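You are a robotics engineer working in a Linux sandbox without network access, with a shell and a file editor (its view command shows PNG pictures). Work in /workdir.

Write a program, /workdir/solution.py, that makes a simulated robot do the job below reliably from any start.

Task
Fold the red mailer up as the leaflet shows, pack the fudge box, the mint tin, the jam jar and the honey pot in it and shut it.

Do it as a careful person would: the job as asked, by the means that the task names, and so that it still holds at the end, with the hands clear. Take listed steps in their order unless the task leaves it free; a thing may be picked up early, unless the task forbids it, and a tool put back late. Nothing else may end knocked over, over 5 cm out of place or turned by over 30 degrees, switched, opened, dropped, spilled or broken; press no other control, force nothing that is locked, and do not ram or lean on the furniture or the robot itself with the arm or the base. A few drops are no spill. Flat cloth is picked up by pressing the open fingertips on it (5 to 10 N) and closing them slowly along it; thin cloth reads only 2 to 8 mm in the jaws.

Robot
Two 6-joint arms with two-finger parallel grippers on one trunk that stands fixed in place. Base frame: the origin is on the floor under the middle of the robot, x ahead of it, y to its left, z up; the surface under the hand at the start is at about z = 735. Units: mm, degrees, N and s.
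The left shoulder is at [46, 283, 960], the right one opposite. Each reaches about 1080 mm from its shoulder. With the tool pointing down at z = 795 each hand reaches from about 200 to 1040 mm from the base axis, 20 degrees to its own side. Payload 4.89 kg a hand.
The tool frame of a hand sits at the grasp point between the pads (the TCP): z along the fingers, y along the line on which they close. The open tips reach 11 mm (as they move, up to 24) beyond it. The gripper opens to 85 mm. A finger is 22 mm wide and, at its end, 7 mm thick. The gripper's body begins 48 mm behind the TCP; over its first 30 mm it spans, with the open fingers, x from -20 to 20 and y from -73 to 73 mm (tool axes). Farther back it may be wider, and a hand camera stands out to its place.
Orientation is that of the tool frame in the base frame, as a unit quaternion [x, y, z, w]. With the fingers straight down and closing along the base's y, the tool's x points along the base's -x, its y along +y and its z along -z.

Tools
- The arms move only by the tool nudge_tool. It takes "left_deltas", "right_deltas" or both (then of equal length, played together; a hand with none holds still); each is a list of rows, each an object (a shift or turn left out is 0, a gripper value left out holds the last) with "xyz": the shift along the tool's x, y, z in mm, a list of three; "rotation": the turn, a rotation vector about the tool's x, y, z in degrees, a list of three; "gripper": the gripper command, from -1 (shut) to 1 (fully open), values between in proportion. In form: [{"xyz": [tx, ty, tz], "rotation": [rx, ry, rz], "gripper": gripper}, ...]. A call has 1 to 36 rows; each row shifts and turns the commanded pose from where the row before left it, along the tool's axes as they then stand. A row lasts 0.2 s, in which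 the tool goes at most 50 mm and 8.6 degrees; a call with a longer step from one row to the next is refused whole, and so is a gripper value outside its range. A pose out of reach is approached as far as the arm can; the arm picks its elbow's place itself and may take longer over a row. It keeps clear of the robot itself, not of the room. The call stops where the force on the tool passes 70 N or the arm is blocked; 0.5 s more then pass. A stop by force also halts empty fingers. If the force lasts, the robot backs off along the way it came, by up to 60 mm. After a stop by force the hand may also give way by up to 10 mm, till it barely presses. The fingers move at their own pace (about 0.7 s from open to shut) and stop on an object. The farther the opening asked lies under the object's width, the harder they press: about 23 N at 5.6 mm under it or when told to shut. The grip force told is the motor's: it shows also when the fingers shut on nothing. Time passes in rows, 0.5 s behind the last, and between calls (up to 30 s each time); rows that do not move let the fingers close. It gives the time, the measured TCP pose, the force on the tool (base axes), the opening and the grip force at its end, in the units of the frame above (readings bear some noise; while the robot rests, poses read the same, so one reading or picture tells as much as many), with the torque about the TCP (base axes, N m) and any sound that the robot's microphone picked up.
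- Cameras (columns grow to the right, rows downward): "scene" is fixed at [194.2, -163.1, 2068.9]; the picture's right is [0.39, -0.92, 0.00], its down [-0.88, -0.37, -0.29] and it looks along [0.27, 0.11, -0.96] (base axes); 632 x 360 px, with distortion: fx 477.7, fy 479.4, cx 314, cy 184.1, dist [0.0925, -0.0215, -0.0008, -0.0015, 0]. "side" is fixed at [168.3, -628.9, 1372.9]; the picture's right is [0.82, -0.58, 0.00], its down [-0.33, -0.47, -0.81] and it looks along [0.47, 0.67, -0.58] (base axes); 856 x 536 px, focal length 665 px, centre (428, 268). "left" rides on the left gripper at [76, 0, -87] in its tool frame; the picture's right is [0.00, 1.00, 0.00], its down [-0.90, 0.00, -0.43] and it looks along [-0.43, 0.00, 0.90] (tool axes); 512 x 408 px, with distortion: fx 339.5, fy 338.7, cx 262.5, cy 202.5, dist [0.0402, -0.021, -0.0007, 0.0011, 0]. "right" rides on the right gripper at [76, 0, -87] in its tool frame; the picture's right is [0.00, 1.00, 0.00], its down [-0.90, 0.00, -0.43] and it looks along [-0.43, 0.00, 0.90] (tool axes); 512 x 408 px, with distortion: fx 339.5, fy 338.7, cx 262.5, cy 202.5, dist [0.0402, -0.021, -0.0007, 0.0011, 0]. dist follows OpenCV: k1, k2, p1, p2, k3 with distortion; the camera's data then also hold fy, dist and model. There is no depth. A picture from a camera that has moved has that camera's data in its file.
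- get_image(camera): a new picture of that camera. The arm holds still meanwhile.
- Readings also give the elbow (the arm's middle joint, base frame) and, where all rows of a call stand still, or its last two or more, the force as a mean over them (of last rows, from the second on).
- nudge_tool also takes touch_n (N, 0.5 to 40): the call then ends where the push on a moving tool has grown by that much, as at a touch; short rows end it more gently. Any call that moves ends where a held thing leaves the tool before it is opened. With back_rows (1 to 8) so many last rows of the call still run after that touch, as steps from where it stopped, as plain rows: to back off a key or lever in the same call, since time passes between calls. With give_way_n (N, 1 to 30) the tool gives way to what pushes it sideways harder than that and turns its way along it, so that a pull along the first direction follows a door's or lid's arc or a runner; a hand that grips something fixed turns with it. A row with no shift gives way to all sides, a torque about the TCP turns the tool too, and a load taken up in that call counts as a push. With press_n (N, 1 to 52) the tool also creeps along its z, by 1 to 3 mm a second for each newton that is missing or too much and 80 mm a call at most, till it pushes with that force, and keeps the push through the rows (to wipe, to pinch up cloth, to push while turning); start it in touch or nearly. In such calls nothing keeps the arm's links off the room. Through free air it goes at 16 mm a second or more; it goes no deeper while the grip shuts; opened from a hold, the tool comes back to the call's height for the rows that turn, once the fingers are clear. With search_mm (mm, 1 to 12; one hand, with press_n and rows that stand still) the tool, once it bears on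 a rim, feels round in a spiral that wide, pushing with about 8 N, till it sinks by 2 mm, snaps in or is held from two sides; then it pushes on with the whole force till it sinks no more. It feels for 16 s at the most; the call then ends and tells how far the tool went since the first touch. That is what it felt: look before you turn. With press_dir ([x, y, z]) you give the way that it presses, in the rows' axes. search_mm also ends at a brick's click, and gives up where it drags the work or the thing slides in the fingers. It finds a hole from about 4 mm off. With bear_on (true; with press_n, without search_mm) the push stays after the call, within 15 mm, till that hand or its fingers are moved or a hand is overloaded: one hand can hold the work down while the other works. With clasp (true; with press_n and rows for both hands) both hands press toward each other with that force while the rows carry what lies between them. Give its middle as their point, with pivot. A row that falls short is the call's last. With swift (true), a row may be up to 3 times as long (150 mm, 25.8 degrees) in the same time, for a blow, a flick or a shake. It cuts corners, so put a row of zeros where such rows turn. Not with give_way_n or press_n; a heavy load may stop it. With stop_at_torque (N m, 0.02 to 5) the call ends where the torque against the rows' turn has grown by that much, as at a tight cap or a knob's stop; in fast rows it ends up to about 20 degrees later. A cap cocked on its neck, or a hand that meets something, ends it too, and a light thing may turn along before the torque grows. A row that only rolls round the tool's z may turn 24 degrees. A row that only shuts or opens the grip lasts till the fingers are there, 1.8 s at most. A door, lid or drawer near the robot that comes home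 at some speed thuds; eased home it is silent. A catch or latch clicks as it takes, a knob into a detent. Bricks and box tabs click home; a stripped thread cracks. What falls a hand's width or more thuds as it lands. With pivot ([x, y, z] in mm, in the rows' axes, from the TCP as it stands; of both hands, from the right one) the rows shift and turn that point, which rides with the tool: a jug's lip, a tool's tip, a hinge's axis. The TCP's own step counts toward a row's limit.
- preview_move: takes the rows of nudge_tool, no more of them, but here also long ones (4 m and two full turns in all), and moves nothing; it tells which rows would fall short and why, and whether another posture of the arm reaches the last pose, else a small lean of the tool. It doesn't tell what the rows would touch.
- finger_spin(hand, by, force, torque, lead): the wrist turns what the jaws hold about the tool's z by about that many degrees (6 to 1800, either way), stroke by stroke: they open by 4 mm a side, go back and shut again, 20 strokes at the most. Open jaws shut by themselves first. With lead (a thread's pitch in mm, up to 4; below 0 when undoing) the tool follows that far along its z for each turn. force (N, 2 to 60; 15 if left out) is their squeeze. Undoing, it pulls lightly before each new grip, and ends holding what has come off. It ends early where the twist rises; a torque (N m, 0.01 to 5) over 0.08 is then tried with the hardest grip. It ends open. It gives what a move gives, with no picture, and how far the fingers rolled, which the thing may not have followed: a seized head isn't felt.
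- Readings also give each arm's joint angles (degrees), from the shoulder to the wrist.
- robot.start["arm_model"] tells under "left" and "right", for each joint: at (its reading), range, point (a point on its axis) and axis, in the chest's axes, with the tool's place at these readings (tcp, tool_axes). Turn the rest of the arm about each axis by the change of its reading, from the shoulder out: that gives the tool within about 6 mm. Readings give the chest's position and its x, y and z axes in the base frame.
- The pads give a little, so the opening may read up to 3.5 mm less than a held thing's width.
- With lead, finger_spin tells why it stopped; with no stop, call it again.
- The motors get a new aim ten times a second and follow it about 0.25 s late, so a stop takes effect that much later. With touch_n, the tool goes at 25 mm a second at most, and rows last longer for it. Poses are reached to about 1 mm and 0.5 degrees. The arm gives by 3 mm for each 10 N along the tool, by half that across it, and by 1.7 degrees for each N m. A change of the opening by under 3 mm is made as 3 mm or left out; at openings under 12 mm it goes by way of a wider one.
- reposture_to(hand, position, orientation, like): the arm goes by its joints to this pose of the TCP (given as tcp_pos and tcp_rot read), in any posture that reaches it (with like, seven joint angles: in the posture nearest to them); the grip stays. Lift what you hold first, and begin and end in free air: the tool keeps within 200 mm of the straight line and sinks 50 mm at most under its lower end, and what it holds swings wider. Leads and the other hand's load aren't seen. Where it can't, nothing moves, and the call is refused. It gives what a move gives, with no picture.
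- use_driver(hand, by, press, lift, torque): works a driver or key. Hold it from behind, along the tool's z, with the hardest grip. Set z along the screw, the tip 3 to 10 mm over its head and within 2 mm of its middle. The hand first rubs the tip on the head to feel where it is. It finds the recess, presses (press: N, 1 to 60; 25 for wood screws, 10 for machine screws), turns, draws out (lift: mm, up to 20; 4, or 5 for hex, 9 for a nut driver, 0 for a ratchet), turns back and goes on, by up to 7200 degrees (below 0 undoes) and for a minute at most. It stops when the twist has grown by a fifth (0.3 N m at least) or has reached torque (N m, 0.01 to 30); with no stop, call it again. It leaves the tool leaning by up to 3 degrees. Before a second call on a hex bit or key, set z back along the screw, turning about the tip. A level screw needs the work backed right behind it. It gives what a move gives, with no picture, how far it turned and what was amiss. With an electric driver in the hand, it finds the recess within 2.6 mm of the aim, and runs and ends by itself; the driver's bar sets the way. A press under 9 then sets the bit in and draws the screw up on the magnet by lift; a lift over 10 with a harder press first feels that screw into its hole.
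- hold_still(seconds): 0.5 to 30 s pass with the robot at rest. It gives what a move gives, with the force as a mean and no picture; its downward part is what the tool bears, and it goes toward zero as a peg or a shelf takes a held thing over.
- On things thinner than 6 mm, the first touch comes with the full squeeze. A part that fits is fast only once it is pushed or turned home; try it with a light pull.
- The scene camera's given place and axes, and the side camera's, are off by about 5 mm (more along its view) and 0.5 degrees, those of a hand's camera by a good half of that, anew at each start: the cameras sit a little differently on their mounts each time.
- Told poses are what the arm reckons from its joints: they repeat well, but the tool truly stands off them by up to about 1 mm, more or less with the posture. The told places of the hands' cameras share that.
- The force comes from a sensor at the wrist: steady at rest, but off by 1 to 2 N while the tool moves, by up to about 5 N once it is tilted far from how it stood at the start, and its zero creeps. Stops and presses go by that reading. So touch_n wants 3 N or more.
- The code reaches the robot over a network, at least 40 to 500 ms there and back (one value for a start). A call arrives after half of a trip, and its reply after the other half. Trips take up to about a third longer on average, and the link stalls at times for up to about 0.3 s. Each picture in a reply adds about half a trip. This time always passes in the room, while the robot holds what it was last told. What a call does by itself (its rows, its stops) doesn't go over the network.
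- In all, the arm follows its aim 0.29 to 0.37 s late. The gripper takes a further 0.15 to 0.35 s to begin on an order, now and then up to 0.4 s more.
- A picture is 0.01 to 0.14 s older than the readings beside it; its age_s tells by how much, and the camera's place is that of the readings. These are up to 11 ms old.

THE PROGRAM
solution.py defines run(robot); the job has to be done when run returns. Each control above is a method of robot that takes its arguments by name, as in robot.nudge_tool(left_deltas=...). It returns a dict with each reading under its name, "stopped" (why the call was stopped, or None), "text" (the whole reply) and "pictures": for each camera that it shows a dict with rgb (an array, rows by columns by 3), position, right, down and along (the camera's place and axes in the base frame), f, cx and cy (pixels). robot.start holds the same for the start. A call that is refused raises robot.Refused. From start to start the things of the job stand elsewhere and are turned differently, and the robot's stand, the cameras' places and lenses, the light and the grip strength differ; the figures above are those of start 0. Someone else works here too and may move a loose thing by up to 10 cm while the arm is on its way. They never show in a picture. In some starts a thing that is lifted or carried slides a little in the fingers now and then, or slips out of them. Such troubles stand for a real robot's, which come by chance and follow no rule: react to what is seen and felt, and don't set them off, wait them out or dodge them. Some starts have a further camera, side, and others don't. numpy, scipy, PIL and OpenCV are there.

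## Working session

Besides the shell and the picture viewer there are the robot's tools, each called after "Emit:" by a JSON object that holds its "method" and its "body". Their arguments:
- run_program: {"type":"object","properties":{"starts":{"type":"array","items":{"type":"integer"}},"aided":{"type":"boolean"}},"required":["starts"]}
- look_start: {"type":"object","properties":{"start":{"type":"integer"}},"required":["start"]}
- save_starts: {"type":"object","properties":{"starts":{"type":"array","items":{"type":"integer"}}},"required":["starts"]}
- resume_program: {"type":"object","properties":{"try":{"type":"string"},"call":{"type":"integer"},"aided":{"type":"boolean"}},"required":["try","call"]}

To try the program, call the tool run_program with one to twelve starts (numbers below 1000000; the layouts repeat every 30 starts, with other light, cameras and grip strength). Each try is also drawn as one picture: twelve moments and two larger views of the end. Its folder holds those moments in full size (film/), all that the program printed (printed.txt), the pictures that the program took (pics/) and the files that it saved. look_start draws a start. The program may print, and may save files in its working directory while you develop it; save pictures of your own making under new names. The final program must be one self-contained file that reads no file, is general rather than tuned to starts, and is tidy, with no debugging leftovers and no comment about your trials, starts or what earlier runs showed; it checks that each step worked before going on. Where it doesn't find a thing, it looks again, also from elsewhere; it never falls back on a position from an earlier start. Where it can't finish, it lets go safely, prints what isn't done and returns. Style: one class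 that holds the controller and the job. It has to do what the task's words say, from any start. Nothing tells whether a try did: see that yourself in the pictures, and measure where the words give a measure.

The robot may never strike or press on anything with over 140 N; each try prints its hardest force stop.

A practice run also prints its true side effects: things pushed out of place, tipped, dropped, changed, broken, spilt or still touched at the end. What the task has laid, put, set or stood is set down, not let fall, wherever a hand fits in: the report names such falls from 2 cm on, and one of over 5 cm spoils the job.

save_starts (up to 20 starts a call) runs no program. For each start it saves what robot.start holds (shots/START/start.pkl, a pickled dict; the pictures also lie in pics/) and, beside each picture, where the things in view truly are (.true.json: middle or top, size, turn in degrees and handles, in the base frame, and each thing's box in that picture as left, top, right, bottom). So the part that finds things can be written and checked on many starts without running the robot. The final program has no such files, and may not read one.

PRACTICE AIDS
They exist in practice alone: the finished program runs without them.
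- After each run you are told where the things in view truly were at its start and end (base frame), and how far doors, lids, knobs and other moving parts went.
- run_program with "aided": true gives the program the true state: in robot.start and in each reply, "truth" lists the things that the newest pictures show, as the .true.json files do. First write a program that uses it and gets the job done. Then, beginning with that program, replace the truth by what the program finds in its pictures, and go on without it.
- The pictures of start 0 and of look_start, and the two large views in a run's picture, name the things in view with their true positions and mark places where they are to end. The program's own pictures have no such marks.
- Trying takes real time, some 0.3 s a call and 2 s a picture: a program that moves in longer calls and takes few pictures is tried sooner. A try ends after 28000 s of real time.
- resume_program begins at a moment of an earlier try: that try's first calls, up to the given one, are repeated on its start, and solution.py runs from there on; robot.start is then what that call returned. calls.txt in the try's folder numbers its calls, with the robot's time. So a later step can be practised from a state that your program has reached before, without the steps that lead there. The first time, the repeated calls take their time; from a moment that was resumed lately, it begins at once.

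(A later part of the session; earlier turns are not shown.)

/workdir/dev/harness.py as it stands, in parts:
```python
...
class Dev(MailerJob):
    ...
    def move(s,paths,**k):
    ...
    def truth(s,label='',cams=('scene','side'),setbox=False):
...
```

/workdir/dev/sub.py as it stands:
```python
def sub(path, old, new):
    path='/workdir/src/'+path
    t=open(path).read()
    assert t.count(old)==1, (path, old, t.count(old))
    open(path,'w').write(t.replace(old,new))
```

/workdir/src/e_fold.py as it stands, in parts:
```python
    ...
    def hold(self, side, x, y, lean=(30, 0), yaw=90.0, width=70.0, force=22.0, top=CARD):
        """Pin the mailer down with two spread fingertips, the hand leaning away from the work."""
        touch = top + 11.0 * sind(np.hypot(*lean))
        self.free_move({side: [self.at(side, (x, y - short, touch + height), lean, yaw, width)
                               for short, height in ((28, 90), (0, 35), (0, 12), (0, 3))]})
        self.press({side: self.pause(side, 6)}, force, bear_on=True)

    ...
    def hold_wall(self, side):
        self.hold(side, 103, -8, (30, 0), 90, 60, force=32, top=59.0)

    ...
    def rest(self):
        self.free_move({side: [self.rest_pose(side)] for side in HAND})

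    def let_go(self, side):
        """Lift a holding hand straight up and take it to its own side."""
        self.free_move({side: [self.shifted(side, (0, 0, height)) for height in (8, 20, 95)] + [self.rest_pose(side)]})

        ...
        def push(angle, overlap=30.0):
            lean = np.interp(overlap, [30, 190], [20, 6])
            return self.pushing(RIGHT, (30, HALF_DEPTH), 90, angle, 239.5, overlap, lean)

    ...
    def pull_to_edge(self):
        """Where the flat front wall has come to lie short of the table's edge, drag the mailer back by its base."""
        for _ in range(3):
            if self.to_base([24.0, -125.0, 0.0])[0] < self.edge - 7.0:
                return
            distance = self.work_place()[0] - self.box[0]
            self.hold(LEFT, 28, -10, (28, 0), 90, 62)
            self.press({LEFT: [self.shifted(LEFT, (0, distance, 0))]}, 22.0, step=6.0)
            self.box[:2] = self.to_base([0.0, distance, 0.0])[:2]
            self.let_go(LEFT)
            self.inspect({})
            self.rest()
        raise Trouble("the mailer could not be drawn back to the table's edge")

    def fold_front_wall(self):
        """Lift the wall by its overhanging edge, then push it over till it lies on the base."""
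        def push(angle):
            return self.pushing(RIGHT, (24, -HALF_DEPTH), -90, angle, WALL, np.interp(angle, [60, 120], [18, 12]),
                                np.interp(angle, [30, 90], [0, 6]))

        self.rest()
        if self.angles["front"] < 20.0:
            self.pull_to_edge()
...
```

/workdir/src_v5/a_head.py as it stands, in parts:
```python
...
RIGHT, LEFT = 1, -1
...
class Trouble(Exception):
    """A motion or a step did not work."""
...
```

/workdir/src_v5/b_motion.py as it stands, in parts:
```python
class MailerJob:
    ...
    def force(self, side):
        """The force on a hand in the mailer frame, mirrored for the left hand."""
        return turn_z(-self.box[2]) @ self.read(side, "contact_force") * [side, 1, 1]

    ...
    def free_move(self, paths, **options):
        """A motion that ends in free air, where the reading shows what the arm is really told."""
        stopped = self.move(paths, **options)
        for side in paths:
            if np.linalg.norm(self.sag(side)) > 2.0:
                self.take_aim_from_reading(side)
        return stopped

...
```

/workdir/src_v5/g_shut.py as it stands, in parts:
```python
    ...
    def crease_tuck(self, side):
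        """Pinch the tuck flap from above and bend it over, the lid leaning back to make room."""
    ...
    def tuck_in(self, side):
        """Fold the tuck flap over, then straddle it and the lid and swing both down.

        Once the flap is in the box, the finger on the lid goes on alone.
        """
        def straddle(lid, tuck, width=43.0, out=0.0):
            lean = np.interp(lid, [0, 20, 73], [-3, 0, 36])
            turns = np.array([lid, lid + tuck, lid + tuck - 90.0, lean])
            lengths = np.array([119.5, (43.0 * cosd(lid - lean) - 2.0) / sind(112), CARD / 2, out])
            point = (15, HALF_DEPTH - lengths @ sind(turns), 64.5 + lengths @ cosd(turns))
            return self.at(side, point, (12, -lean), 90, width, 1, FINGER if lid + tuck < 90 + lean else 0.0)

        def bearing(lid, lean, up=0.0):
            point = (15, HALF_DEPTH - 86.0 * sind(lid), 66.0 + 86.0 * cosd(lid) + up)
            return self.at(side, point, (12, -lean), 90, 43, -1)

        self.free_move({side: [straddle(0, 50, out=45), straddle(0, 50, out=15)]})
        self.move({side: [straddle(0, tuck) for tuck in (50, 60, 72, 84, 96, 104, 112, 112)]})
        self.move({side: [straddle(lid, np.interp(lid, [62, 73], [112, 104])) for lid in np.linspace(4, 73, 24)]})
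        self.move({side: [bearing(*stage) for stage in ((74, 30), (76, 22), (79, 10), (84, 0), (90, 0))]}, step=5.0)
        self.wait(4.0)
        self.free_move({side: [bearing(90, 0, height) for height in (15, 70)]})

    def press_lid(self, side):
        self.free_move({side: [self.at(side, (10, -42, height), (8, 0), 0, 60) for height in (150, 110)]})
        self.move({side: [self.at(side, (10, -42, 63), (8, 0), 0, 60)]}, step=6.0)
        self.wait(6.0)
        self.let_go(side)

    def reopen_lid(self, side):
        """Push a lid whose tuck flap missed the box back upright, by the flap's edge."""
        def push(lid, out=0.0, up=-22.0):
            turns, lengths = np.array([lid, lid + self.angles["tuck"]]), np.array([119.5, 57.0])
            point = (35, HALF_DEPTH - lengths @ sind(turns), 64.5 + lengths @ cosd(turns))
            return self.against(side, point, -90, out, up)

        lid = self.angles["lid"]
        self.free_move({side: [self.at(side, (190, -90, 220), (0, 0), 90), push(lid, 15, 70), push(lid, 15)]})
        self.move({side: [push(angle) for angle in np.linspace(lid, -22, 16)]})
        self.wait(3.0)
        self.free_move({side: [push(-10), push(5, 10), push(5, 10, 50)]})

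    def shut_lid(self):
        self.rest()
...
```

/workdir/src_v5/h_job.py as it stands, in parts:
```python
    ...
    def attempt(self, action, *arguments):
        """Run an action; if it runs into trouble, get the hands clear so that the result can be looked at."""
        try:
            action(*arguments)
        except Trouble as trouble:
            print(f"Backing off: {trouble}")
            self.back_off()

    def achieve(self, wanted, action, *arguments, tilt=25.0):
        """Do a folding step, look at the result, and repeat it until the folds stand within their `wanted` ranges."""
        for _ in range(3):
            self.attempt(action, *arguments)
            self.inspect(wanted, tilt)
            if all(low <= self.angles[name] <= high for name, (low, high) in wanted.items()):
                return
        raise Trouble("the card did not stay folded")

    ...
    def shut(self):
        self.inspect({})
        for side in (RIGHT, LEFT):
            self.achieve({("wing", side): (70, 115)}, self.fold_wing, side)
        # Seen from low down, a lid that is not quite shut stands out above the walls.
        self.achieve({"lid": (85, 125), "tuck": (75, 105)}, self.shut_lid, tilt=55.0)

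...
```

Emit:
{"method": "resume_program", "body": {"try": "066_start145", "call": 362, "aided": true}}

```text
start 145: the program ran to its end; ended at 925 s after 56 calls; force stops 0; side effects: gift box right side is still touched; gift box right roll is still touched; picture: runs/068_start145/film.png
truly, at the start (base frame, mm): red mailer middle [426.0, -87.0, 736.0], turned -104.0 degrees; fudge box middle [613.0, -439.0, 746.0], turned 48.0 degrees; red mailer inside top [430.0, -88.0, 738.0], turned -104.0 degrees; mint tin middle [496.0, -324.0, 747.0], turned 178.0 degrees; jam jar middle [363.0, 159.0, 753.0], turned 170.0 degrees; honey pot middle [412.0, 335.0, 753.0], turned -172.0 degrees; red mailer left lid wing middle [632.0, -24.0, 736.0], turned to 0.0 degrees (shut 90.0, open 0.0); red mailer left back ear middle [544.0, 10.0, 736.0], turned to 0.0 degrees (shut 90.0, open 0.0); red mailer left inner wall middle [474.0, 107.0, 736.0], turned to 0.0 degrees (shut 90.0, open 0.0); red mailer left wall top middle [465.0, 73.0, 736.0], turned to 0.0 degrees (shut 90.0, open 0.0); red mailer right lid wing middle [579.0, -238.0, 736.0], turned to 0.0 degrees (shut 90.0, open 0.0); red mailer right back ear middle [486.0, -228.0, 736.0], turned to 0.0 degrees (shut 90.0, open 0.0); red mailer left outer wall middle [457.0, 40.0, 736.0], turned to 0.0 degrees (shut 90.0, open 0.0); red mailer right inner wall middle [378.0, -280.0, 736.0], turned to 0.0 degrees (shut 90.0, open 0.0); red mailer right wall top middle [386.0, -247.0, 736.0], turned to 0.0 degrees (shut 90.0, open 0.0); red mailer right outer wall middle [395.0, -213.0, 736.0], turned to 0.0 degrees (shut 90.0, open 0.0)
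truly, at the end (base frame, mm): red mailer middle [497.0, -72.0, 736.0], turned -93.0 degrees; fudge box middle [471.0, -87.0, 749.0], turned 87.0 degrees; red mailer inside top [501.0, -72.0, 738.0], turned -93.0 degrees; mint tin middle [527.0, -48.0, 750.0], turned 131.0 degrees; jam jar middle [527.0, -108.0, 756.0], turned 167.0 degrees; honey pot middle [478.0, -26.0, 756.0], turned -175.0 degrees; red mailer right wall top middle [492.0, -166.0, 799.0], turned to 91.7 degrees (shut 90.0, open 0.0); red mailer right lid wing middle [492.0, -158.0, 775.0], turned to 92.4 degrees (shut 90.0, open 0.0); red mailer right outer wall middle [492.0, -170.0, 768.0], turned to 90.4 degrees (shut 90.0, open 0.0); red mailer right inner wall middle [492.0, -163.0, 768.0], turned to 87.6 degrees (shut 90.0, open 0.0); red mailer right front ear middle [457.0, -165.0, 767.0], turned to 90.1 degrees (shut 90.0, open 0.0); red mailer right back ear middle [525.0, -169.0, 766.0], turned to 90.0 degrees (shut 90.0, open 0.0); red mailer lid middle [498.0, -72.0, 798.0], turned to 90.0 degrees (shut 90.0, open 0.0); red mailer tuck flap middle [439.0, -68.0, 769.0], turned to 89.6 degrees (shut 90.0, open 0.0); red mailer front wall middle [436.0, -68.0, 768.0], turned to 89.1 degrees (shut 90.0, open 0.0); red mailer left wall top middle [503.0, 23.0, 800.0], turned to 84.1 degrees (shut 90.0, open 0.0)
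truly, parts that move: red mailer left lid wing turns from 90 (shut) to 0 (open) degrees: 0 at the start, 0 to 93.4 on the way, 93.3 at the end; red mailer left back ear turns from 90 (shut) to 0 (open) degrees: 0 at the start, 0 to 0 on the way, 0 at the end; red mailer left inner wall turns from 90 (shut) to 0 (open) degrees: 0 at the start, 0 to 95 on the way, 95 at the end; red mailer left wall top turns from 90 (shut) to 0 (open) degrees: 0 at the start, 0 to 84.5 on the way, 84.1 at the end; red mailer right lid wing turns from 90 (shut) to 0 (open) degrees: 0 at the start, 0 to 92.4 on the way, 92.4 at the end; red mailer right back ear turns from 90 (shut) to 0 (open) degrees: 0 at the start, 0 to 90 on the way, 90 at the end; red mailer left outer wall turns from 90 (shut) to 0 (open) degrees: 0 at the start, 0 to 89.6 on the way, 89.6 at the end; red mailer right inner wall turns from 90 (shut) to 0 (open) degrees: 0 at the start, 0 to 87.6 on the way, 87.6 at the end
```

```bash
cd /workdir && cut -c1-200 runs/068_start145/moves.txt | grep -v '^t[89]'
```

```text
----------- 15:18:31
c1 rest t802.8 R tip[209.8 -9.8 149.7] e[-0.  0.2 -0.3] F[-0.5 0.1 -0.5] w40.0 L tip[208.9 -9. 149.5] e[-1.  1. -0.5] F[-0.4 0.1 0.6] w40.0 
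== before [496.0, -72.0, 736.0] -94.0 tilt 0 lFE=90 lI=95 lW=93 lO=90 lT=84 rFE=90 rI=87 rW=92 rO=90 rT=92
--- variant 102 24 60 32
c3 hold t806.0 R tip[101.4 -7.1 67.1] e[-0.5 0.8 0.7] F[-1.6 -0.3 0. ] w60.0 L tip[209.1 -9.3 149.6] e[-0.9 0.6 -0.4] F[-0.4 0.2 0.4] w40.0 
c4 hold t808.6 R tip[101.6 -6.7 62.8] e[0. 0. 0.] F[-2.1 -3.1 30. ] w65.2 L tip[209. -10.3 149.9] e[-1. -0.4 -0.1] F[-0.1 -0.2 0.8] w40.0 
c6 experiment t814.3 R tip[101.8 -6.6 62.5] e[0.2 0.1 -0.5] F[-1.3 -3.7 33. ] w66.0 L tip[209. -10.4 149.9] e[-1. -0.5 -0.1] F[-0.2 0.  0.7] w40.0 
c8 experiment t820.7 R tip[102.  -6.6 62.5] e[0.3 0.1 -0.5] F[-1.1 -3.5 31.6] w66.0 L tip[209.  -9.1 149.3] e[-1.  0.8 -0.7] F[-0.3 -0.2 0.3] w40.0 
c10 let_go t824.9 R tip[209.9 -10.4 150.1] e[-0.1 -0.4 0.1] F[-0.6 -0.2 -0.9] w40.0 L tip[208.8 -8.7 149.2] e[-1.1 1.2 -0.8] F[-0. -0.2 0.6] w40.0 
--- variant 102 30 30 32
c11 hold t828.1 R tip[101.7 -8.6 67.8] e[-0.2 -0.5 0.3] F[-0.5 0.7 0. ] w29.6 L tip[208.9 -8.6 149.3] e[-1.  1.3 -0.7] F[-0. -0.1 0.4] w40.0 
c12 hold t830.0 R tip[102.3 -7.2 62.1] e[0. 0. 0.] F[-0.7 -2.2 29.4] w32.0 L tip[208.9 -9.4 149.3] e[-1.1 0.5 -0.7] F[-0.3 0.  0.1] w40.0 
c14 experiment t835.6 R tip[102.2 -7.3 62.1] e[-0.1 -0.2 -0.1] F[-0.2 -1.9 30.6] w32.0 L tip[208.9 -9.4 149.3] e[-1.1 0.5 -0.7] F[0. 0.1 0.3] w40.0 
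c16 experiment t841.1 R tip[102.3 -7.3 62.1] e[0. -0.2 -0.1] F[-0.2 -1.9 30.2] w32.0 L tip[208.9 -9.4 149.3] e[-1.1 0.5 -0.7] F[-0.3 0.4 0.3] w40.0 
c18 let_go t845.1 R tip[209.7 -10.1 149.8] e[-0.3 -0. -0.1] F[-1.3 -0.5 -0.3] w39.6 L tip[208.9 -8.7 149.2] e[-1.  1.2 -0.8] F[-0.2 0.4 0.1] w40.0 
--- variant 102 24 40 32
c19 hold t848.0 R tip[102.3 -8.2 66.7] e[0.4 -0.1 0.2] F[-1.3 -0.7 0.3] w39.6 L tip[209.  -8.7 149.3] e[-0.9 1.2 -0.7] F[-0.2 0.1 0.3] w40.0 
c20 hold t850.0 R tip[102.  -7.4 62.7] e[0. 0. 0.] F[-0.7 -4.1 31.4] w43.2 L tip[209.1 -9.2 149.2] e[-0.9 0.7 -0.8] F[-0.2 0.  0.2] w40.0 
c22 experiment t855.5 R tip[101.8 -7.3 62.6] e[-0.1 0.1 -0.1] F[-0.7 -3.9 32.2] w43.2 L tip[209.  -9.2 149.2] e[-1.  0.7 -0.8] F[-0.1 0.1 0.1] w40.0 
c24 experiment t861.1 R tip[101.8 -7.2 62.6] e[-0.1 0.2 -0.1] F[-0.3 -4. 32.2] w43.2 L tip[209.  -9.2 149.2] e[-1.  0.7 -0.8] F[-0.4 0.3 0. ] w40.0 
c26 let_go t865.2 R tip[209.9 -9.7 150. ] e[-0.1 0.4 0. ] F[-0.6 0.5 -1.2] w39.6 L tip[208.9 -8.7 148.9] e[-1.  1.2 -1.1] F[-0.4 0.3 0. ] w40.0 
--- variant 102 24 30 32
c27 hold t868.2 R tip[102.4 -8.  67. ] e[0.4 0. 0.6] F[-1.  0.5 0.1] w29.6 L tip[209.1 -8.6 149.3] e[-0.8 1.3 -0.7] F[-0.5 -0.2 0.5] w40.0 
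c28 hold t870.2 R tip[101.9 -7.  62.7] e[0. 0. 0.] F[-0.2 -3.3 31.6] w32.0 L tip[209.  -9.2 149.4] e[-1.  0.7 -0.6] F[0. 0.1 0.2] w40.0 
c30 experiment t875.7 R tip[101.9 -7.  62.7] e[0. 0. 0.] F[-0.3 -3.2 31.8] w32.0 L tip[209.  -9.2 149.4] e[-1.  0.7 -0.6] F[0.2 0.2 0.2] w40.0 
c32 experiment t881.3 R tip[101.9 -6.9 62.7] e[-0.  0.1 0. ] F[0. -3.4 31.6] w32.0 L tip[209.  -9.2 149.4] e[-1.  0.7 -0.6] F[-0.4 0.2 0.1] w40.0 
c33 chunks t884.6 R tip[101.9 -6.8 62.7] e[-0.  0.2 0. ] F[0.1 -3.4 32. ] w32.0 L tip[33.2 60.3 216.8] e[-1.8 0.5 -0.4] F[-0.4 0.  0.5] w80.0 
c34 chunks t887.0 R tip[101.7 -6.8 62.7] e[-0.1 0.3 0. ] F[0. -3.2 31.9] w32.0 L tip[33.5 60.6 205.9] e[-1.5 0.2 0. ] F[-1.9 -0.4 0.8] w3.2 
c35 chunks t888.8 R tip[101.8 -6.7 62.6] e[-0.1 0.3 -0.1] F[-0. -3.1 31.6] w32.0 L tip[33.8 72.5 202.8] e[-1.1 -0.4 1. ] F[0.1 -1.6 2.3] w2.8 
c36 chunks t890.3 R tip[101.8 -6.8 62.3] e[-0.1 0.2 -0.4] F[0.1 -2.9 30.7] w32.0 L tip[33.5 83.5 194.1] e[-1.3 -0.4 2.3] F[0.5 -2.1 5.2] w2.8 
c37 chunks t891.9 R tip[101.9 -6.8 62.3] e[-0.  0.2 -0.5] F[-0.1 -3. 30.8] w32.5 L tip[33.8 97.2 180.1] e[-1.2 0.3 3.1] F[-1.8 -1.9 5.9] w2.8 
c39 chunks t897.0 R tip[101.9 -7.1 62.1] e[0. -0.1 -0.6] F[0.6 -3.3 31.4] w32.5 L tip[33.7 61.4 190.4] e[-1.3 -0.3 0.7] F[-2.8 -0.7 1.7] w2.8 
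c40 chunks t898.6 R tip[102.1 -6.9 62.1] e[0.2 0.1 -0.7] F[0.8 -3.7 31.9] w32.5 L tip[33.6 25.1 191.2] e[-1.3 0.4 0. ] F[-1.5 -0.2 0.1] w3.2 
c41 chunks t901.4 R tip[102.1 -6.9 62. ] e[0.2 0.1 -0.8] F[0.7 -3.6 31.6] w32.8 L tip[33.8 24.2 276.3] e[-1.2 -0.2 -0.6] F[-0.7 -0.8 -0.9] w40.0 
== creased [497.0, -72.0, 736.0] -93.0 tilt 0 BW=91 FW=90 rBE=90 rFE=90 rI=88 rW=92 rO=90 rT=92 TUCK=55
c43 chunks t903.3 R tip[102.1 -6.8 62. ] e[0.2 0.2 -0.8] F[0.6 -3.4 32. ] w32.8 L tip[13.8 58.8 227. ] e[-1.1 0.3 0.1] F[-0.1 0.4 1. ] w42.8 
c44 chunks t904.9 R tip[102.1 -6.9 62. ] e[0.2 0.1 -0.8] F[0.5 -3.5 31.2] w32.5 L tip[13.5 46.8 189.6] e[-1.3 0.  1. ] F[-0.9 -0.2 3.4] w43.2 
c45 chunks t906.4 R tip[102.1 -6.9 61.9] e[0.2 0.1 -0.8] F[0.9 -3.2 31.2] w32.5 L tip[13.3 41.5 169.4] e[-1.6 0.1 1.6] F[-0.4 -1.3 5.5] w43.6 
c46 chunks t908.0 R tip[102.2 -6.9 61.9] e[0.3 0.1 -0.9] F[1. -3. 30.8] w32.8 L tip[13.6 20. 157.9] e[-1.3 -0.1 0.7] F[-0.7 0.2 3.4] w43.2 
c47 chunks t909.5 R tip[102.2 -6.9 61.9] e[0.3 0.1 -0.9] F[1. -3. 31.] w32.8 L tip[13.5  4. 146.6] e[-1.6 0.5 1.2] F[-0.3 1.  4.9] w44.8 
c48 chunks t911.1 R tip[102.2 -6.9 61.9] e[0.3 0.1 -0.9] F[1.1 -3.2 31. ] w32.8 L tip[13.9 -11.1 132.6] e[-1.5 -0.  1.4] F[-0.5 0.3 4.2] w44.8 
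c49 chunks t912.6 R tip[102.2 -6.9 61.9] e[0.3 0.1 -0.9] F[0.8 -3.1 31.2] w32.8 L tip[14.3 -22.7 116. ] e[-1.5 -0.3 1.4] F[-0.7 -2.1 4.8] w44.8 
c50 chunks t914.2 R tip[102.2 -6.9 61.9] e[0.3 0.1 -0.9] F[0.7 -3. 30.9] w32.8 L tip[14.7 -30.3 98.2] e[-1.4 -0.3 1.7] F[0.2 -2.6 3.3] w44.8 
c51 chunks t915.8 R tip[102.2 -6.9 61.9] e[0.3 0.1 -0.9] F[0.7 -2.9 30.8] w32.8 L tip[15.1 -38.1 80.7] e[-1.3 0.7 3.1] F[-0.8 1.3 7.7] w44.8 
c53 chunks t918.8 R tip[102.2 -6.8 61.8] e[0.3 0.2 -1. ] F[1. -3. 30.7] w32.8 L tip[14.6 -45.8 66.6] e[-0.3 0.2 0.6] F[-0.5 1.2 2.6] w43.2 
c55 chunks t924.8 R tip[102.2 -6.7 61.8] e[0.3 0.2 -1. ] F[1.3 -2.8 30.4] w32.8 L tip[15.2 -46. 136.3] e[0.2 0. 0.4] F[-0.4 0.3 0.5] w42.8 
== tucked [497.0, -72.0, 736.0] -93.0 tilt 0 FW=89 lT=84 LID=90 rBE=90 rFE=90 rI=88 rW=92 rO=90 rT=92 TUCK=90
real 175 robot 925
```

```bash
cd /workdir && cat dev/sub.py && cp -r src src_v6 && python3 - <<'EOF'
import sys; sys.path.insert(0,'dev')
from sub import sub
sub('e_fold.py','''        self.hold(side, 103, -8, (30, 0), 90, 60, force=32, top=59.0)''','''        self.hold(side, 102, -8, (24, 0), 90, 32, force=32, top=59.5)''')
sub('g_shut.py','''        self.free_move({side: [straddle(0, 50, out=45), straddle(0, 50, out=15)]})
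        self.move({side: [straddle(0, tuck) for tuck in (50, 60, 72, 84, 96, 104, 112, 112)]})
        self.move({side: [straddle(lid, np.interp(lid, [62, 73], [112, 104])) for lid in np.linspace(4, 73, 24)]})
''','''        start = max(self.angles["lid"] - 3.0, 0.0)
        self.free_move({side: [straddle(start, 50, out=45), straddle(start, 50, out=15)]})
        self.move({side: [straddle(start, tuck) for tuck in (50, 60, 72, 84, 96, 104, 112, 112)]})
        self.move({side: [straddle(lid, np.interp(lid, [62, 73], [112, 104]))
                          for lid in np.linspace(start + 4.0, 73, 24)]})
''')
sub('g_shut.py','''        self.free_move({side: [push(-10), push(5, 10), push(5, 10, 50)]})
''','''        self.free_move({side: [push(-10), push(5, 10), push(5, 10, 50)]})
        self.angles["lid"] = 0.0
''')
sub('g_shut.py','''        self.rest()
        self.hold_wall(RIGHT)
        if self.angles["lid"] < 62.0 or self.angles["tuck"] < 75.0:
            if self.angles["lid"] > 15.0:
                self.reopen_lid(LEFT)
            if self.angles["tuck"] < 30.0:
                self.crease_tuck(LEFT)
            self.tuck_in(LEFT)
        self.press_lid(LEFT)
        self.let_go(RIGHT)
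''','''        """Tuck the lid in and press it home; where its flap has missed the box, stand it up for a new try instead."""
        self.rest()
        self.hold_wall(RIGHT)
        if self.angles["lid"] > 62.0 and self.angles["tuck"] > 75.0:
            self.press_lid(LEFT)
        elif self.angles["lid"] > 25.0:
            self.reopen_lid(LEFT)
        else:
            if self.angles["tuck"] < 30.0:
                self.crease_tuck(LEFT)
            if self.force(RIGHT)[2] < 15.0:
                raise Trouble("the holding hand slid off the wall")
            self.tuck_in(LEFT)
            self.press_lid(LEFT)
        self.let_go(RIGHT)
''')
sub('h_job.py','''    def achieve(self, wanted, action, *arguments, tilt=25.0):''','''    def achieve(self, wanted, action, *arguments, tries=3, tilt=25.0):''')
sub('h_job.py','''        for _ in range(3):
            self.attempt(action, *arguments)''','''        for _ in range(tries):
            self.attempt(action, *arguments)''')
sub('h_job.py','''self.shut_lid, tilt=55.0)''','''self.shut_lid, tries=6, tilt=55.0)''')
EOF
cat > dev/x13.py <<'EOF'
def state145(j):
    j.box=np.array([495.06, -72.74, -93.58]); j.angles={'base': 0.0, 'front': 89.8, 'back': 88.3, 'lid': 0.8, 'tuck': 3.1, ('front ear', 1): 85.8, ('front ear', -1): 84.9, ('back ear', 1): 92.8, ('back ear', -1): 93.5, ('wing', 1): 91.8, ('wing', -1): 92.1, ('outer', 1): 89.0, ('outer', -1): 88.5, ('top', 1): 94.4, ('top', -1): 95.7, ('inner', 1): 91.2, ('inner', -1): 90.6}
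    j.mounts={k:np.array(v) for k,v in {'right': [-1.137, -0.355, 0.063, 0.149, -0.39, 0.168], 'left': [2.448, -0.161, -3.131, -0.061, -0.491, 0.239]}.items()}
def where(j,label):
    keep=j.box.copy(); j.quiet=True; j.truth(label,cams=('scene',)); j.box=keep
def experiment(j):
    state145(j); j.both=True; j.verbose=True
    t=j.tuck_in; n=[0]
    def bad(side):
        n[0]+=1; keep=j.box.copy()
        if n[0]==1: j.box[0]-=8
        t(side); j.box=keep; where(j,'tucked')
    j.tuck_in=bad
    j.achieve({"lid": (85, 125), "tuck": (75, 105)}, j.shut_lid, tries=6, tilt=55.0)
    where(j,'end')
EOF
python3 build.py dev/x13.py
```

```text
def sub(path, old, new):
    path='/workdir/src/'+path
    t=open(path).read()
    assert t.count(old)==1, (path, old, t.count(old))
    open(path,'w').write(t.replace(old,new))
```

Emit:
{"method": "resume_program", "body": {"try": "066_start145", "call": 362, "aided": true}}

```text
start 145: the program ran to its end; ended at 1042 s after 89 calls; force stops 0; side effects: none; picture: runs/069_start145/film.png
truly, at the start (base frame, mm): red mailer middle [426.0, -87.0, 736.0], turned -104.0 degrees; fudge box middle [613.0, -439.0, 746.0], turned 48.0 degrees; red mailer inside top [430.0, -88.0, 738.0], turned -104.0 degrees; mint tin middle [496.0, -324.0, 747.0], turned 178.0 degrees; jam jar middle [363.0, 159.0, 753.0], turned 170.0 degrees; honey pot middle [412.0, 335.0, 753.0], turned -172.0 degrees; red mailer left lid wing middle [632.0, -24.0, 736.0], turned to 0.0 degrees (shut 90.0, open 0.0); red mailer left back ear middle [544.0, 10.0, 736.0], turned to 0.0 degrees (shut 90.0, open 0.0); red mailer left inner wall middle [474.0, 107.0, 736.0], turned to 0.0 degrees (shut 90.0, open 0.0); red mailer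 left wall top middle [465.0, 73.0, 736.0], turned to 0.0 degrees (shut 90.0, open 0.0); red mailer right lid wing middle [579.0, -238.0, 736.0], turned to 0.0 degrees (shut 90.0, open 0.0); red mailer right back ear middle [486.0, -228.0, 736.0], turned to 0.0 degrees (shut 90.0, open 0.0); red mailer left outer wall middle [457.0, 40.0, 736.0], turned to 0.0 degrees (shut 90.0, open 0.0); red mailer right inner wall middle [378.0, -280.0, 736.0], turned to 0.0 degrees (shut 90.0, open 0.0); red mailer right wall top middle [386.0, -247.0, 736.0], turned to 0.0 degrees (shut 90.0, open 0.0); red mailer right outer wall middle [395.0, -213.0, 736.0], turned to 0.0 degrees (shut 90.0, open 0.0)
truly, at the end (base frame, mm): red mailer middle [522.0, -76.0, 736.0], turned -105.0 degrees; fudge box middle [492.0, -85.0, 749.0], turned 75.0 degrees; mint tin middle [556.0, -58.0, 750.0], turned 118.0 degrees; jam jar middle [542.0, -117.0, 756.0], turned 155.0 degrees; honey pot middle [511.0, -26.0, 756.0], turned 173.0 degrees; red mailer right wall top middle [497.0, -168.0, 799.0], turned to 90.9 degrees (shut 90.0, open 0.0); red mailer left wall top middle [546.0, 16.0, 800.0], turned to 83.4 degrees (shut 90.0, open 0.0); red mailer right outer wall middle [496.0, -171.0, 768.0], turned to 89.6 degrees (shut 90.0, open 0.0); red mailer right inner wall middle [498.0, -164.0, 768.0], turned to 88.5 degrees (shut 90.0, open 0.0); red mailer right lid wing middle [499.0, -159.0, 774.0], turned to 92.3 degrees (shut 90.0, open 0.0); red mailer left outer wall middle [547.0, 19.0, 768.0], turned to 89.6 degrees (shut 90.0, open 0.0); red mailer left inner wall middle [545.0, 12.0, 769.0], turned to 95.9 degrees (shut 90.0, open 0.0); red mailer left lid wing middle [545.0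, 7.0, 774.0], turned to 93.2 degrees (shut 90.0, open 0.0); red mailer lid middle [522.0, -76.0, 797.0], turned to 91.3 degrees (shut 90.0, open 0.0); red mailer back wall middle [580.0, -92.0, 768.0], turned to 90.9 degrees (shut 90.0, open 0.0); red mailer front wall middle [462.0, -59.0, 768.0], turned to 89.4 degrees (shut 90.0, open 0.0)
truly, parts that move: red mailer left lid wing turns from 90 (shut) to 0 (open) degrees: 0 at the start, 0 to 93.4 on the way, 93.2 at the end; red mailer left back ear turns from 90 (shut) to 0 (open) degrees: 0 at the start, 0 to 0 on the way, 0 at the end; red mailer left inner wall turns from 90 (shut) to 0 (open) degrees: 0 at the start, 0 to 95.9 on the way, 95.9 at the end; red mailer left wall top turns from 90 (shut) to 0 (open) degrees: 0 at the start, 0 to 84.5 on the way, 83.4 at the end; red mailer right lid wing turns from 90 (shut) to 0 (open) degrees: 0 at the start, 0 to 92.4 on the way, 92.3 at the end; red mailer right back ear turns from 90 (shut) to 0 (open) degrees: 0 at the start, 0 to 90 on the way, 90 at the end; red mailer left outer wall turns from 90 (shut) to 0 (open) degrees: 0 at the start, 0 to 89.6 on the way, 89.6 at the end; red mailer right inner wall turns from 90 (shut) to 0 (open) degrees: 0 at the start, 0 to 88.5 on the way, 88.5 at the end
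```

```bash
cd /workdir && cut -c1-230 runs/069_start145/moves.txt | grep -v '^t[0-9]'
```

```text
----------- 15:23:22
c1 rest t802.8 R tip[209.4 -10. 149.8] e[-0.4 0.1 -0.2] F[-0.7 -0.1 -0.4] w40.0 L tip[208.9 -9. 150.3] e[-1.1 0.9 0.3] F[0.2 0.3 1.1] w40.0 
c2 hold t805.8 R tip[101.3 -7.7 67.4] e[-0.6 0.3 0.4] F[-1.6 -0.3 -0.3] w32.0 L tip[208.9 -9.3 150.3] e[-1.2 0.6 0.3] F[-0.5 0.4 0.8] w40.0 
c3 hold t807.8 R tip[101.3 -6.7 63. ] e[0. 0. 0.] F[-2.3 -4.8 29.7] w34.4 L tip[208.7 -10. 150.4] e[-1.3 -0.1 0.4] F[-0.6 0.1 1.1] w40.0 
c4 crease_tuck t811.1 R tip[101.2 -6.7 63. ] e[-0.1 -0.1 -0.1] F[-0. -4.2 32.3] w34.8 L tip[34.  58.9 218.3] e[-1. -0.9 1.1] F[-0.1 -0.3 0.7] w80.0 
c5 crease_tuck t813.3 R tip[101.3 -6.7 62.9] e[0. -0.1 -0.1] F[-0.2 -4.3 32.2] w34.8 L tip[33.5 59.9 206.1] e[-1.4 -0.4 0.2] F[-3.1 -0.1 0.6] w2.8 
c6 crease_tuck t816.5 R tip[101.4 -6.4 62.7] e[0.1 0.2 -0.4] F[-0. -4.1 32.5] w35.2 L tip[33.2 95.1 180.7] e[-1.7 -1.7 3.7] F[-3.6 -2.6 2.8] w3.2 
c8 crease_tuck t822.4 R tip[101.3 -6.7 62.6] e[-0.1 -0.2 -0.5] F[-0.3 -4. 32. ] w35.2 L tip[33.9 24.2 191.4] e[-1. -0.4 0.3] F[-2.4 -0.2 -1.4] w2.8 
c9 crease_tuck t826.1 R tip[101.2 -6.6 62.5] e[-0.2 -0.1 -0.6] F[-0.4 -3.7 32. ] w35.2 L tip[34.5 24. 277.3] e[-0.5 -0.5 0.4] F[-0.5 -0.2 -0.8] w40.0 
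c10 tuck_in t827.8 R tip[100.8  1.4 62.5] e[-0.1 -0.1 -0.6] F[-0.2 -3.9 32.1] w35.2 L tip[13.9 58.3 227.2] e[-0.9 -0.1 0.2] F[-0.2 0.4 0.3] w42.8 
c11 tuck_in t830.2 R tip[100.8  1.3 62.5] e[-0.1 -0.2 -0.6] F[-0.4 -3.5 31.8] w35.2 L tip[13.7 40.7 169.4] e[-1.2 -0.7 1.7] F[-1.1 -0.5 4.7] w43.2 
c12 tuck_in t835.7 R tip[100.7  1.6 62.4] e[-0.1 0.2 -0.7] F[-0. -2.7 32. ] w35.2 L tip[15.3 -39.6 78.8] e[-1. -0.8 1.4] F[0.3 -0.7 0.6] w44.0 
c13 tuck_in t838.1 R tip[100.9  1.7 62.2] e[0.1 0.2 -0.9] F[-0. -2.9 31.5] w35.2 L tip[13.8 -44.6 71.1] e[-1.2 1.2 5. ] F[-0.9 0.8 9.4] w44.0 
c15 tuck_in t844.2 R tip[101.3  1.8 61.9] e[0.5 0.3 -1.2] F[0.4 -2.7 31.6] w35.2 L tip[13.9 -45.8 136.5] e[-1.1 0.1 0.6] F[-0.7 0.1 0.1] w42.8 
== tucked [497.0, -72.0, 736.0] -94.0 tilt 0 FW=91 lW=93 LID=53 rBE=90 rFE=90 rI=87 rW=92 rO=90 rT=92 TUCK=48
c17 press_lid t847.7 R tip[101.8 -6.2 61.9] e[0.5 0.3 -1.2] F[0.2 -2.5 31.3] w35.6 L tip[9. -42.3 110.7] e[-0.9 -0.3 0.7] F[-0.6 -0.5 1.7] w60.0 
c18 press_lid t850.3 R tip[101.9 -6.2 61.9] e[0.6 0.2 -1.2] F[1.2 -2.4 30.8] w35.2 L tip[11.9 -41.  70. ] e[1.5 1. 5.9] F[9. -0.9 15.9] w64.8 
c20 let_go t859.7 R tip[102.  -6.1 61.8] e[0.7 0.4 -1.3] F[1.7 -2.3 30.9] w35.6 L tip[208.8 -9.3 150.2] e[-1.1 0.6 0.2] F[-0.1 0.1 -0.1] w40.0 
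c22 let_go t863.7 R tip[210.2 -9.5 150.3] e[0.2 0.4 0.3] F[-0.9 -0.3 -0.9] w40.0 L tip[208.4 -8.9 149.9] e[-1.5 1.1 -0.1] F[-0.9 -0.1 0.5] w40.0 
c23 look t867.6 R tip[297.3  3.7 213.4] e[0.4 0.1 0.4] F[-2.1 0.4 0.1] w85.2 L tip[295.9 -33.4 213.8] e[-0.9 0.2 0.8] F[-0.4 0.8 -0.2] w85.2 
== t868 c25 inspect:shut_lid box[496.1 -71.5 -93. ] err[-0.9  0.5  1. ] tilt0 [183 170]/[198 209] FW=97 BW=91 LID=55 TUCK=47/46 rW=92/92 rFE=89/90 rBE=93/90 rO=89/90 rT=96/92 rI=92/87 lW=95/93 lFE=91 lBE=94 lO=91/90 lT=96/84 lI=91
c26 rest t872.9 R tip[209.8 -9.8 150.2] e[-0.2 0.2 0.2] F[0.6 -0.5 -0.5] w40.0 L tip[208.8 -9.7 150.6] e[-1.2 0.3 0.5] F[0.1 -0.  0.2] w40.4 
c27 hold t875.9 R tip[102.1 -8.1 67.5] e[-0.  0.  0.5] F[-1.3 -0.2 -0.4] w32.0 L tip[208.9 -9.7 150.7] e[-1.  0.3 0.6] F[0.2 -0.1 0. ] w40.4 
c28 hold t877.8 R tip[101.9 -6.8 63.3] e[0. 0. 0.] F[-1.4 -3.2 31.7] w34.8 L tip[209. -10.2 150.9] e[-1. -0.2 0.8] F[0.2 -0.  0.3] w40.4 
c29 reopen_lid t881.5 R tip[102.  -6.7 63.2] e[0.1 0.1 -0.1] F[-0.7 -2.9 31.4] w34.8 L tip[34. -114.6 101.2] e[-1.1 -0.3 0.5] F[0.1 -0.8 0.7] w0.0 
c30 reopen_lid t885.5 R tip[102.3 -6.7 63. ] e[0.4 0.1 -0.3] F[0.1 -3.1 31.4] w34.8 L tip[33.7 74.5 205.9] e[-1.3 -0.5 0.8] F[-1. -1.2 0.9] w0.0 
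c32 reopen_lid t891.8 R tip[102.4 -6.7 63. ] e[0.5 0.1 -0.3] F[0.2 -2.9 30.7] w34.8 L tip[33.8 -10.6 269.2] e[-1.2 0.5 0.2] F[-0.1 0.1 0.2] w0.0 
c34 let_go t895.8 R tip[210.7 -10.1 149.7] e[0.8 -0.2 -0.3] F[-1.1 -0.2 -0.3] w40.0 L tip[33.7 -10.1 269. ] e[-1.4 1.  0. ] F[-0.6 -0.6 0.1] w0.0 
c35 look t899.5 R tip[297.3  0.3 213.4] e[0.2 -0.1 0.4] F[-1.1 -0.5 -0.2] w85.2 L tip[295.9 -30.8 213.4] e[-1.2 -0.4 0.4] F[-0.3 1.  0.1] w85.2 
== t900 c37 inspect:shut_lid box[496.4 -71.5 -93. ] err[-0.6  0.5 -0. ] tilt0 [166 177]/[180 209] FW=91 BW=89 LID=-5 TUCK=48 rW=91/92 rFE=89/90 rBE=92 rO=88/90 rT=96/92 rI=92/87 lW=97/93 lFE=91/90 lBE=93 lO=89/90 lT=96/84 lI=91/95
c38 rest t904.9 R tip[210.7 -9.9 150. ] e[0.7 0.1 -0.1] F[-0.4 -0.7 -0.5] w40.4 L tip[209.2 -10.5 150.4] e[-0.8 -0.5 0.4] F[-0.3 -0.1 0.7] w40.0 
c39 hold t907.8 R tip[102.1 -8.3 67.1] e[0.1 -0.3 0.1] F[-0.7 -0.6 0.2] w32.5 L tip[209.2 -10.5 150.5] e[-0.7 -0.5 0.5] F[0.1 0.2 0.5] w40.0 
c40 hold t910.4 R tip[101.7 -7.4 63.5] e[0. 0. 0.] F[-2. -4.6 32.1] w34.4 L tip[209.3 -11. 150.7] e[-0.6 -1.  0.7] F[-0.2 0.1 0.4] w40.0 
c41 tuck_in t912.6 R tip[101.8 -7.3 63.5] e[0.1 0.1 0. ] F[-2.5 -4.4 32.3] w34.4 L tip[12.8 58.1 227.3] e[-2.1 -0.2 0.3] F[0.1 0.5 1.3] w43.2 
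c42 tuck_in t915.0 R tip[101.9 -7.2 63.4] e[0.2 0.1 0. ] F[-1.5 -3.5 31.2] w34.0 L tip[15.  44.3 184.1] e[-0.6 2. 13.1] F[-1.5 1.2 26.3] w60.8 
c43 tuck_in t920.6 R tip[102.  -7.  63.3] e[0.3 0.3 -0.1] F[-1.1 -2.9 30.7] w34.0 L tip[17. -41.6 82.5] e[0.2 -1.8 3.5] F[-0.7 -5.2 7.2] w55.2 
c44 tuck_in t923.6 R tip[103.9 -1.8 61.4] e[2.1 4.7 -2.2] F[3.1 8.7 29.7] w36.0 L tip[18.8 -48.2 70.8] e[3. -2.6 2.2] F[9.3 -11.8  8.5] w58.0 
c47 tuck_in t930.6 R tip[104.5 -1.6 60.9] e[2.6 5. -2.7] F[4.6 7.1 30.4] w36.0 L tip[14.8 -46.8 137.1] e[-0.2 -0.7 1. ] F[-0.7 -1.6 1.3] w43.6 
== tucked [521.0, -77.0, 736.0] -105.0 tilt 0 BW=89 FW=90 lW=93 lT=84 LID=47 rFE=91 rI=88 rW=92 rO=90 rT=91 TUCK=69
c49 press_lid t934.2 R tip[104.4 -1.7 60.8] e[2.5 4.9 -2.8] F[4.3 6.7 30.4] w36.0 L tip[9.4 -42.9 111.2] e[-0.5 -0.9 1. ] F[0.6 -2.3 2.3] w60.8 
c50 press_lid t936.5 R tip[104.5 -1.9 60.6] e[2.6 4.8 -3. ] F[3.5 7. 32.7] w36.0 L tip[9.8 -43.1 63.6] e[-0.2 -1.1 0.4] F[0.9 -4.2 1.9] w60.8 
c52 let_go t946.0 R tip[104.1 -2.1 60.6] e[2.3 4.7 -3.1] F[5.8 4.9 31.5] w36.4 L tip[210.1 -10. 150.2] e[0.2 -0.  0.2] F[-0.5 -0.1 0.6] w39.6 
c54 let_go t949.9 R tip[210.2 -10. 149.8] e[0.2 -0. -0.2] F[-1. -0.2 -0.8] w40.0 L tip[209.6 -9.7 150. ] e[-0.3 0.2 0. ] F[-0.8 -0.1 0.8] w39.6 
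c55 look t952.7 R tip[297.2  0.6 213.2] e[0.2 0. 0.2] F[-1.8 0.7 -0.3] w85.2 L tip[296. -30.1 212.5] e[-1.  0.5 -0.5] F[-0.5 1.1 -0.2] w85.2 
== t953 c57 inspect:shut_lid box[ 520.6  -75.3 -105.3] err[-0.4  0.7 -0.3] tilt0 [258 210]/[279 252] FW=86/90 BW=88 LID=43/41 TUCK=62/63 rW=88/92 rFE=89/90 rBE=91 rO=88/90 rT=96/91 rI=92/88 lW=101/93 lFE=91 lBE=93 lO=93/90 lT=96/8
c58 rest t958.5 R tip[209.8 -10.1 150.1] e[-0.3 -0.1 0.2] F[0.4 -0.3 -1.3] w39.6 L tip[209.6 -9.7 150.2] e[-0.4 0.2 0.1] F[-0.2 0.3 0.8] w40.4 
c59 hold t961.5 R tip[102.2 -8.5 67.3] e[0.2 -0.5 0.3] F[-1.2 -0.3 0. ] w31.6 L tip[209.6 -9.6 150.2] e[-0.4 0.3 0.1] F[-0.5 0.1 1. ] w40.4 
c60 hold t963.4 R tip[101.3 -7.8 63.2] e[0. 0. 0.] F[-0.1 -3.2 31.3] w34.0 L tip[209.6 -10.2 150.5] e[-0.4 -0.3 0.4] F[-0.2 0.6 0.3] w40.4 
c61 reopen_lid t967.0 R tip[101.6 -7.7 63.2] e[0.3 0.1 0. ] F[0. -3.5 31.6] w34.4 L tip[34.3 -98.2 116.4] e[-0.7 -0.8 0.5] F[-0.7 0.2 1. ] w0.0 
c62 reopen_lid t970.9 R tip[101.6 -7.7 63.1] e[0.3 0.1 -0.1] F[0.1 -3.3 31.2] w34.4 L tip[34.6 61.4 198.4] e[-0.3 -0.8 1.3] F[-1. -1. 1.] w0.0 
c64 reopen_lid t977.2 R tip[101.6 -7.7 63. ] e[0.3 0.1 -0.2] F[-0.3 -3.1 31.2] w34.4 L tip[34.5 -18.9 256.8] e[-0.5 -0.1 0.8] F[-0.6 -0.2 0.2] w0.0 
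c66 let_go t981.2 R tip[210.4 -9.7 149.9] e[0.5 0.3 -0.1] F[-0.8 -0.2 -0.8] w39.6 L tip[34.5 -18.4 256.5] e[-0.5 0.4 0.5] F[-0.3 0.1 0.4] w0.0 
c67 look t985.3 R tip[286.9 63. 213.6] e[-0.1 -0.4 0.6] F[-1.6 -0.5 0.1] w85.2 L tip[286.9 -94. 213.8] e[-0. -0.6 0.8] F[-0.3 1.2 0.3] w85.2 
== t985 c69 inspect:shut_lid box[ 520.4  -75.5 -105.3] err[-0.6  0.5 -0.3] tilt0 [249 210]/[267 247] FW=91 BW=88 LID=-4/-5 TUCK=54/55 rW=91/92 rFE=89 rBE=91/90 rO=88/90 rT=96/91 rI=92/88 lW=104/93 lFE=91/90 lBE=94 lO=92/90 lT=96/8
c70 rest t991.3 R tip[209.8 -10.1 150.6] e[-0.2 -0.1 0.6] F[-0.3 -0.1 -1. ] w40.0 L tip[209.4 -10.8 149.7] e[-0.6 -0.9 -0.3] F[0.3 0.2 0.3] w40.0 
c71 hold t994.2 R tip[102.4 -8.2 66.7] e[0.3 -0.2 -0.2] F[-0.5 -0.4 -0.8] w31.6 L tip[209.4 -10.7 149.8] e[-0.5 -0.8 -0.2] F[0.5 0.5 0.4] w40.0 
c72 hold t996.2 R tip[101.9 -7.4 62.7] e[0. 0. 0.] F[-0.8 -3.9 30.8] w34.4 L tip[209.2 -11.2 150.1] e[-0.7 -1.3 0.1] F[0.3 0.6 0.7] w40.0 
c73 tuck_in t999.3 R tip[102.1 -7.3 62.7] e[0.2 0.1 0. ] F[-0.5 -4.2 31.5] w34.4 L tip[14.8 58.8 227.6] e[0. 0.4 0.6] F[-0.3 0.3 0.5] w43.2 
c74 tuck_in t1001.7 R tip[102.1 -7.4 62.7] e[0.2 -0.  0. ] F[-0.7 -4. 31.2] w34.4 L tip[14.6 40.8 170.4] e[-0.3 -0.7 2.6] F[-0.6 -1.1 5.3] w43.6 
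c75 tuck_in t1007.2 R tip[102.  -7.3 62.7] e[0.2 0.1 0. ] F[-0.5 -4. 30.9] w34.4 L tip[15.7 -39.4 80.7] e[-0.6 -0.7 3.3] F[-0.6 -1.3 5.8] w44.0 
c76 tuck_in t1009.6 R tip[102.  -7.2 62.5] e[0.2 0.1 -0.2] F[-0.8 -4. 30.8] w34.4 L tip[14.4 -45.4 67.4] e[-0.6 0.6 1.4] F[1.1 -0.  2.8] w43.2 
c78 tuck_in t1015.5 R tip[102.  -7.2 62.5] e[0.2 0.1 -0.2] F[-0.1 -3.7 30.2] w34.4 L tip[14.9 -46.1 136.7] e[-0.1 -0.1 0.7] F[-0.3 0.1 0.3] w43.2 
== tucked [521.0, -76.0, 736.0] -105.0 tilt 0 BW=91 FW=89 lW=93 lT=84 LID=90 rBE=90 rI=88 rW=92 rO=90 rT=91 TUCK=90
c80 press_lid t1019.1 R tip[102.1 -6.8 62.4] e[0.3 0.6 -0.3] F[-0.9 -2.5 29.6] w34.4 L tip[9.5 -42.3 110.8] e[-0.5 -0.2 0.8] F[-0.6 0.4 0.5] w60.0 
c81 press_lid t1021.4 R tip[102.2 -6.8 62.4] e[0.3 0.6 -0.3] F[-1. -2.8 29.9] w34.4 L tip[9.6 -41.9 66.6] e[-0.5 0.  3.5] F[0.8 0.4 5.7] w60.8 
c83 let_go t1030.8 R tip[102.1 -6.8 62.2] e[0.3 0.6 -0.5] F[0.5 -2.8 32.5] w34.8 L tip[209.7 -10.4 150.5] e[-0.1 -0.5 0.5] F[-0.6 0.4 0.6] w40.0 
c85 let_go t1034.8 R tip[209.8 -10.1 150.2] e[-0.2 -0.1 0.3] F[-0.2 -0.3 -1.5] w39.6 L tip[209.5 -9.9 150.4] e[-0.4 0.1 0.4] F[-0.5 0.4 0.7] w40.0 
c86 look t1038.9 R tip[286.7 64. 213.6] e[-0.1 0.3 0.6] F[-2.2 -0.1 0.2] w85.2 L tip[287.1 -94.3 212.7] e[0.3 -0.7 -0.3] F[-0.5 1.3 0.1] w85.2 
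== t1039 c88 inspect:shut_lid box[ 521.2  -75.  -105.1] err[-0.8  1.  -0.1] tilt0 [182 197]/[198 215] FW=92/89 BW=90/91 LID=105/91 TUCK=91 rW=93/92 rFE=89 rBE=91/90 rO=88/90 rT=96/91 rI=92/88 lW=104/93 lFE=91 lBE=95 lO=89/90 lT=96
== end [522.0, -76.0, 736.0] -105.0 tilt 0 BW=91 FW=89 lI=96 lW=93 lO=90 lT=83 LID=91 rI=88 rW=92 rO=90 rT=91
real 365 robot 1039
```

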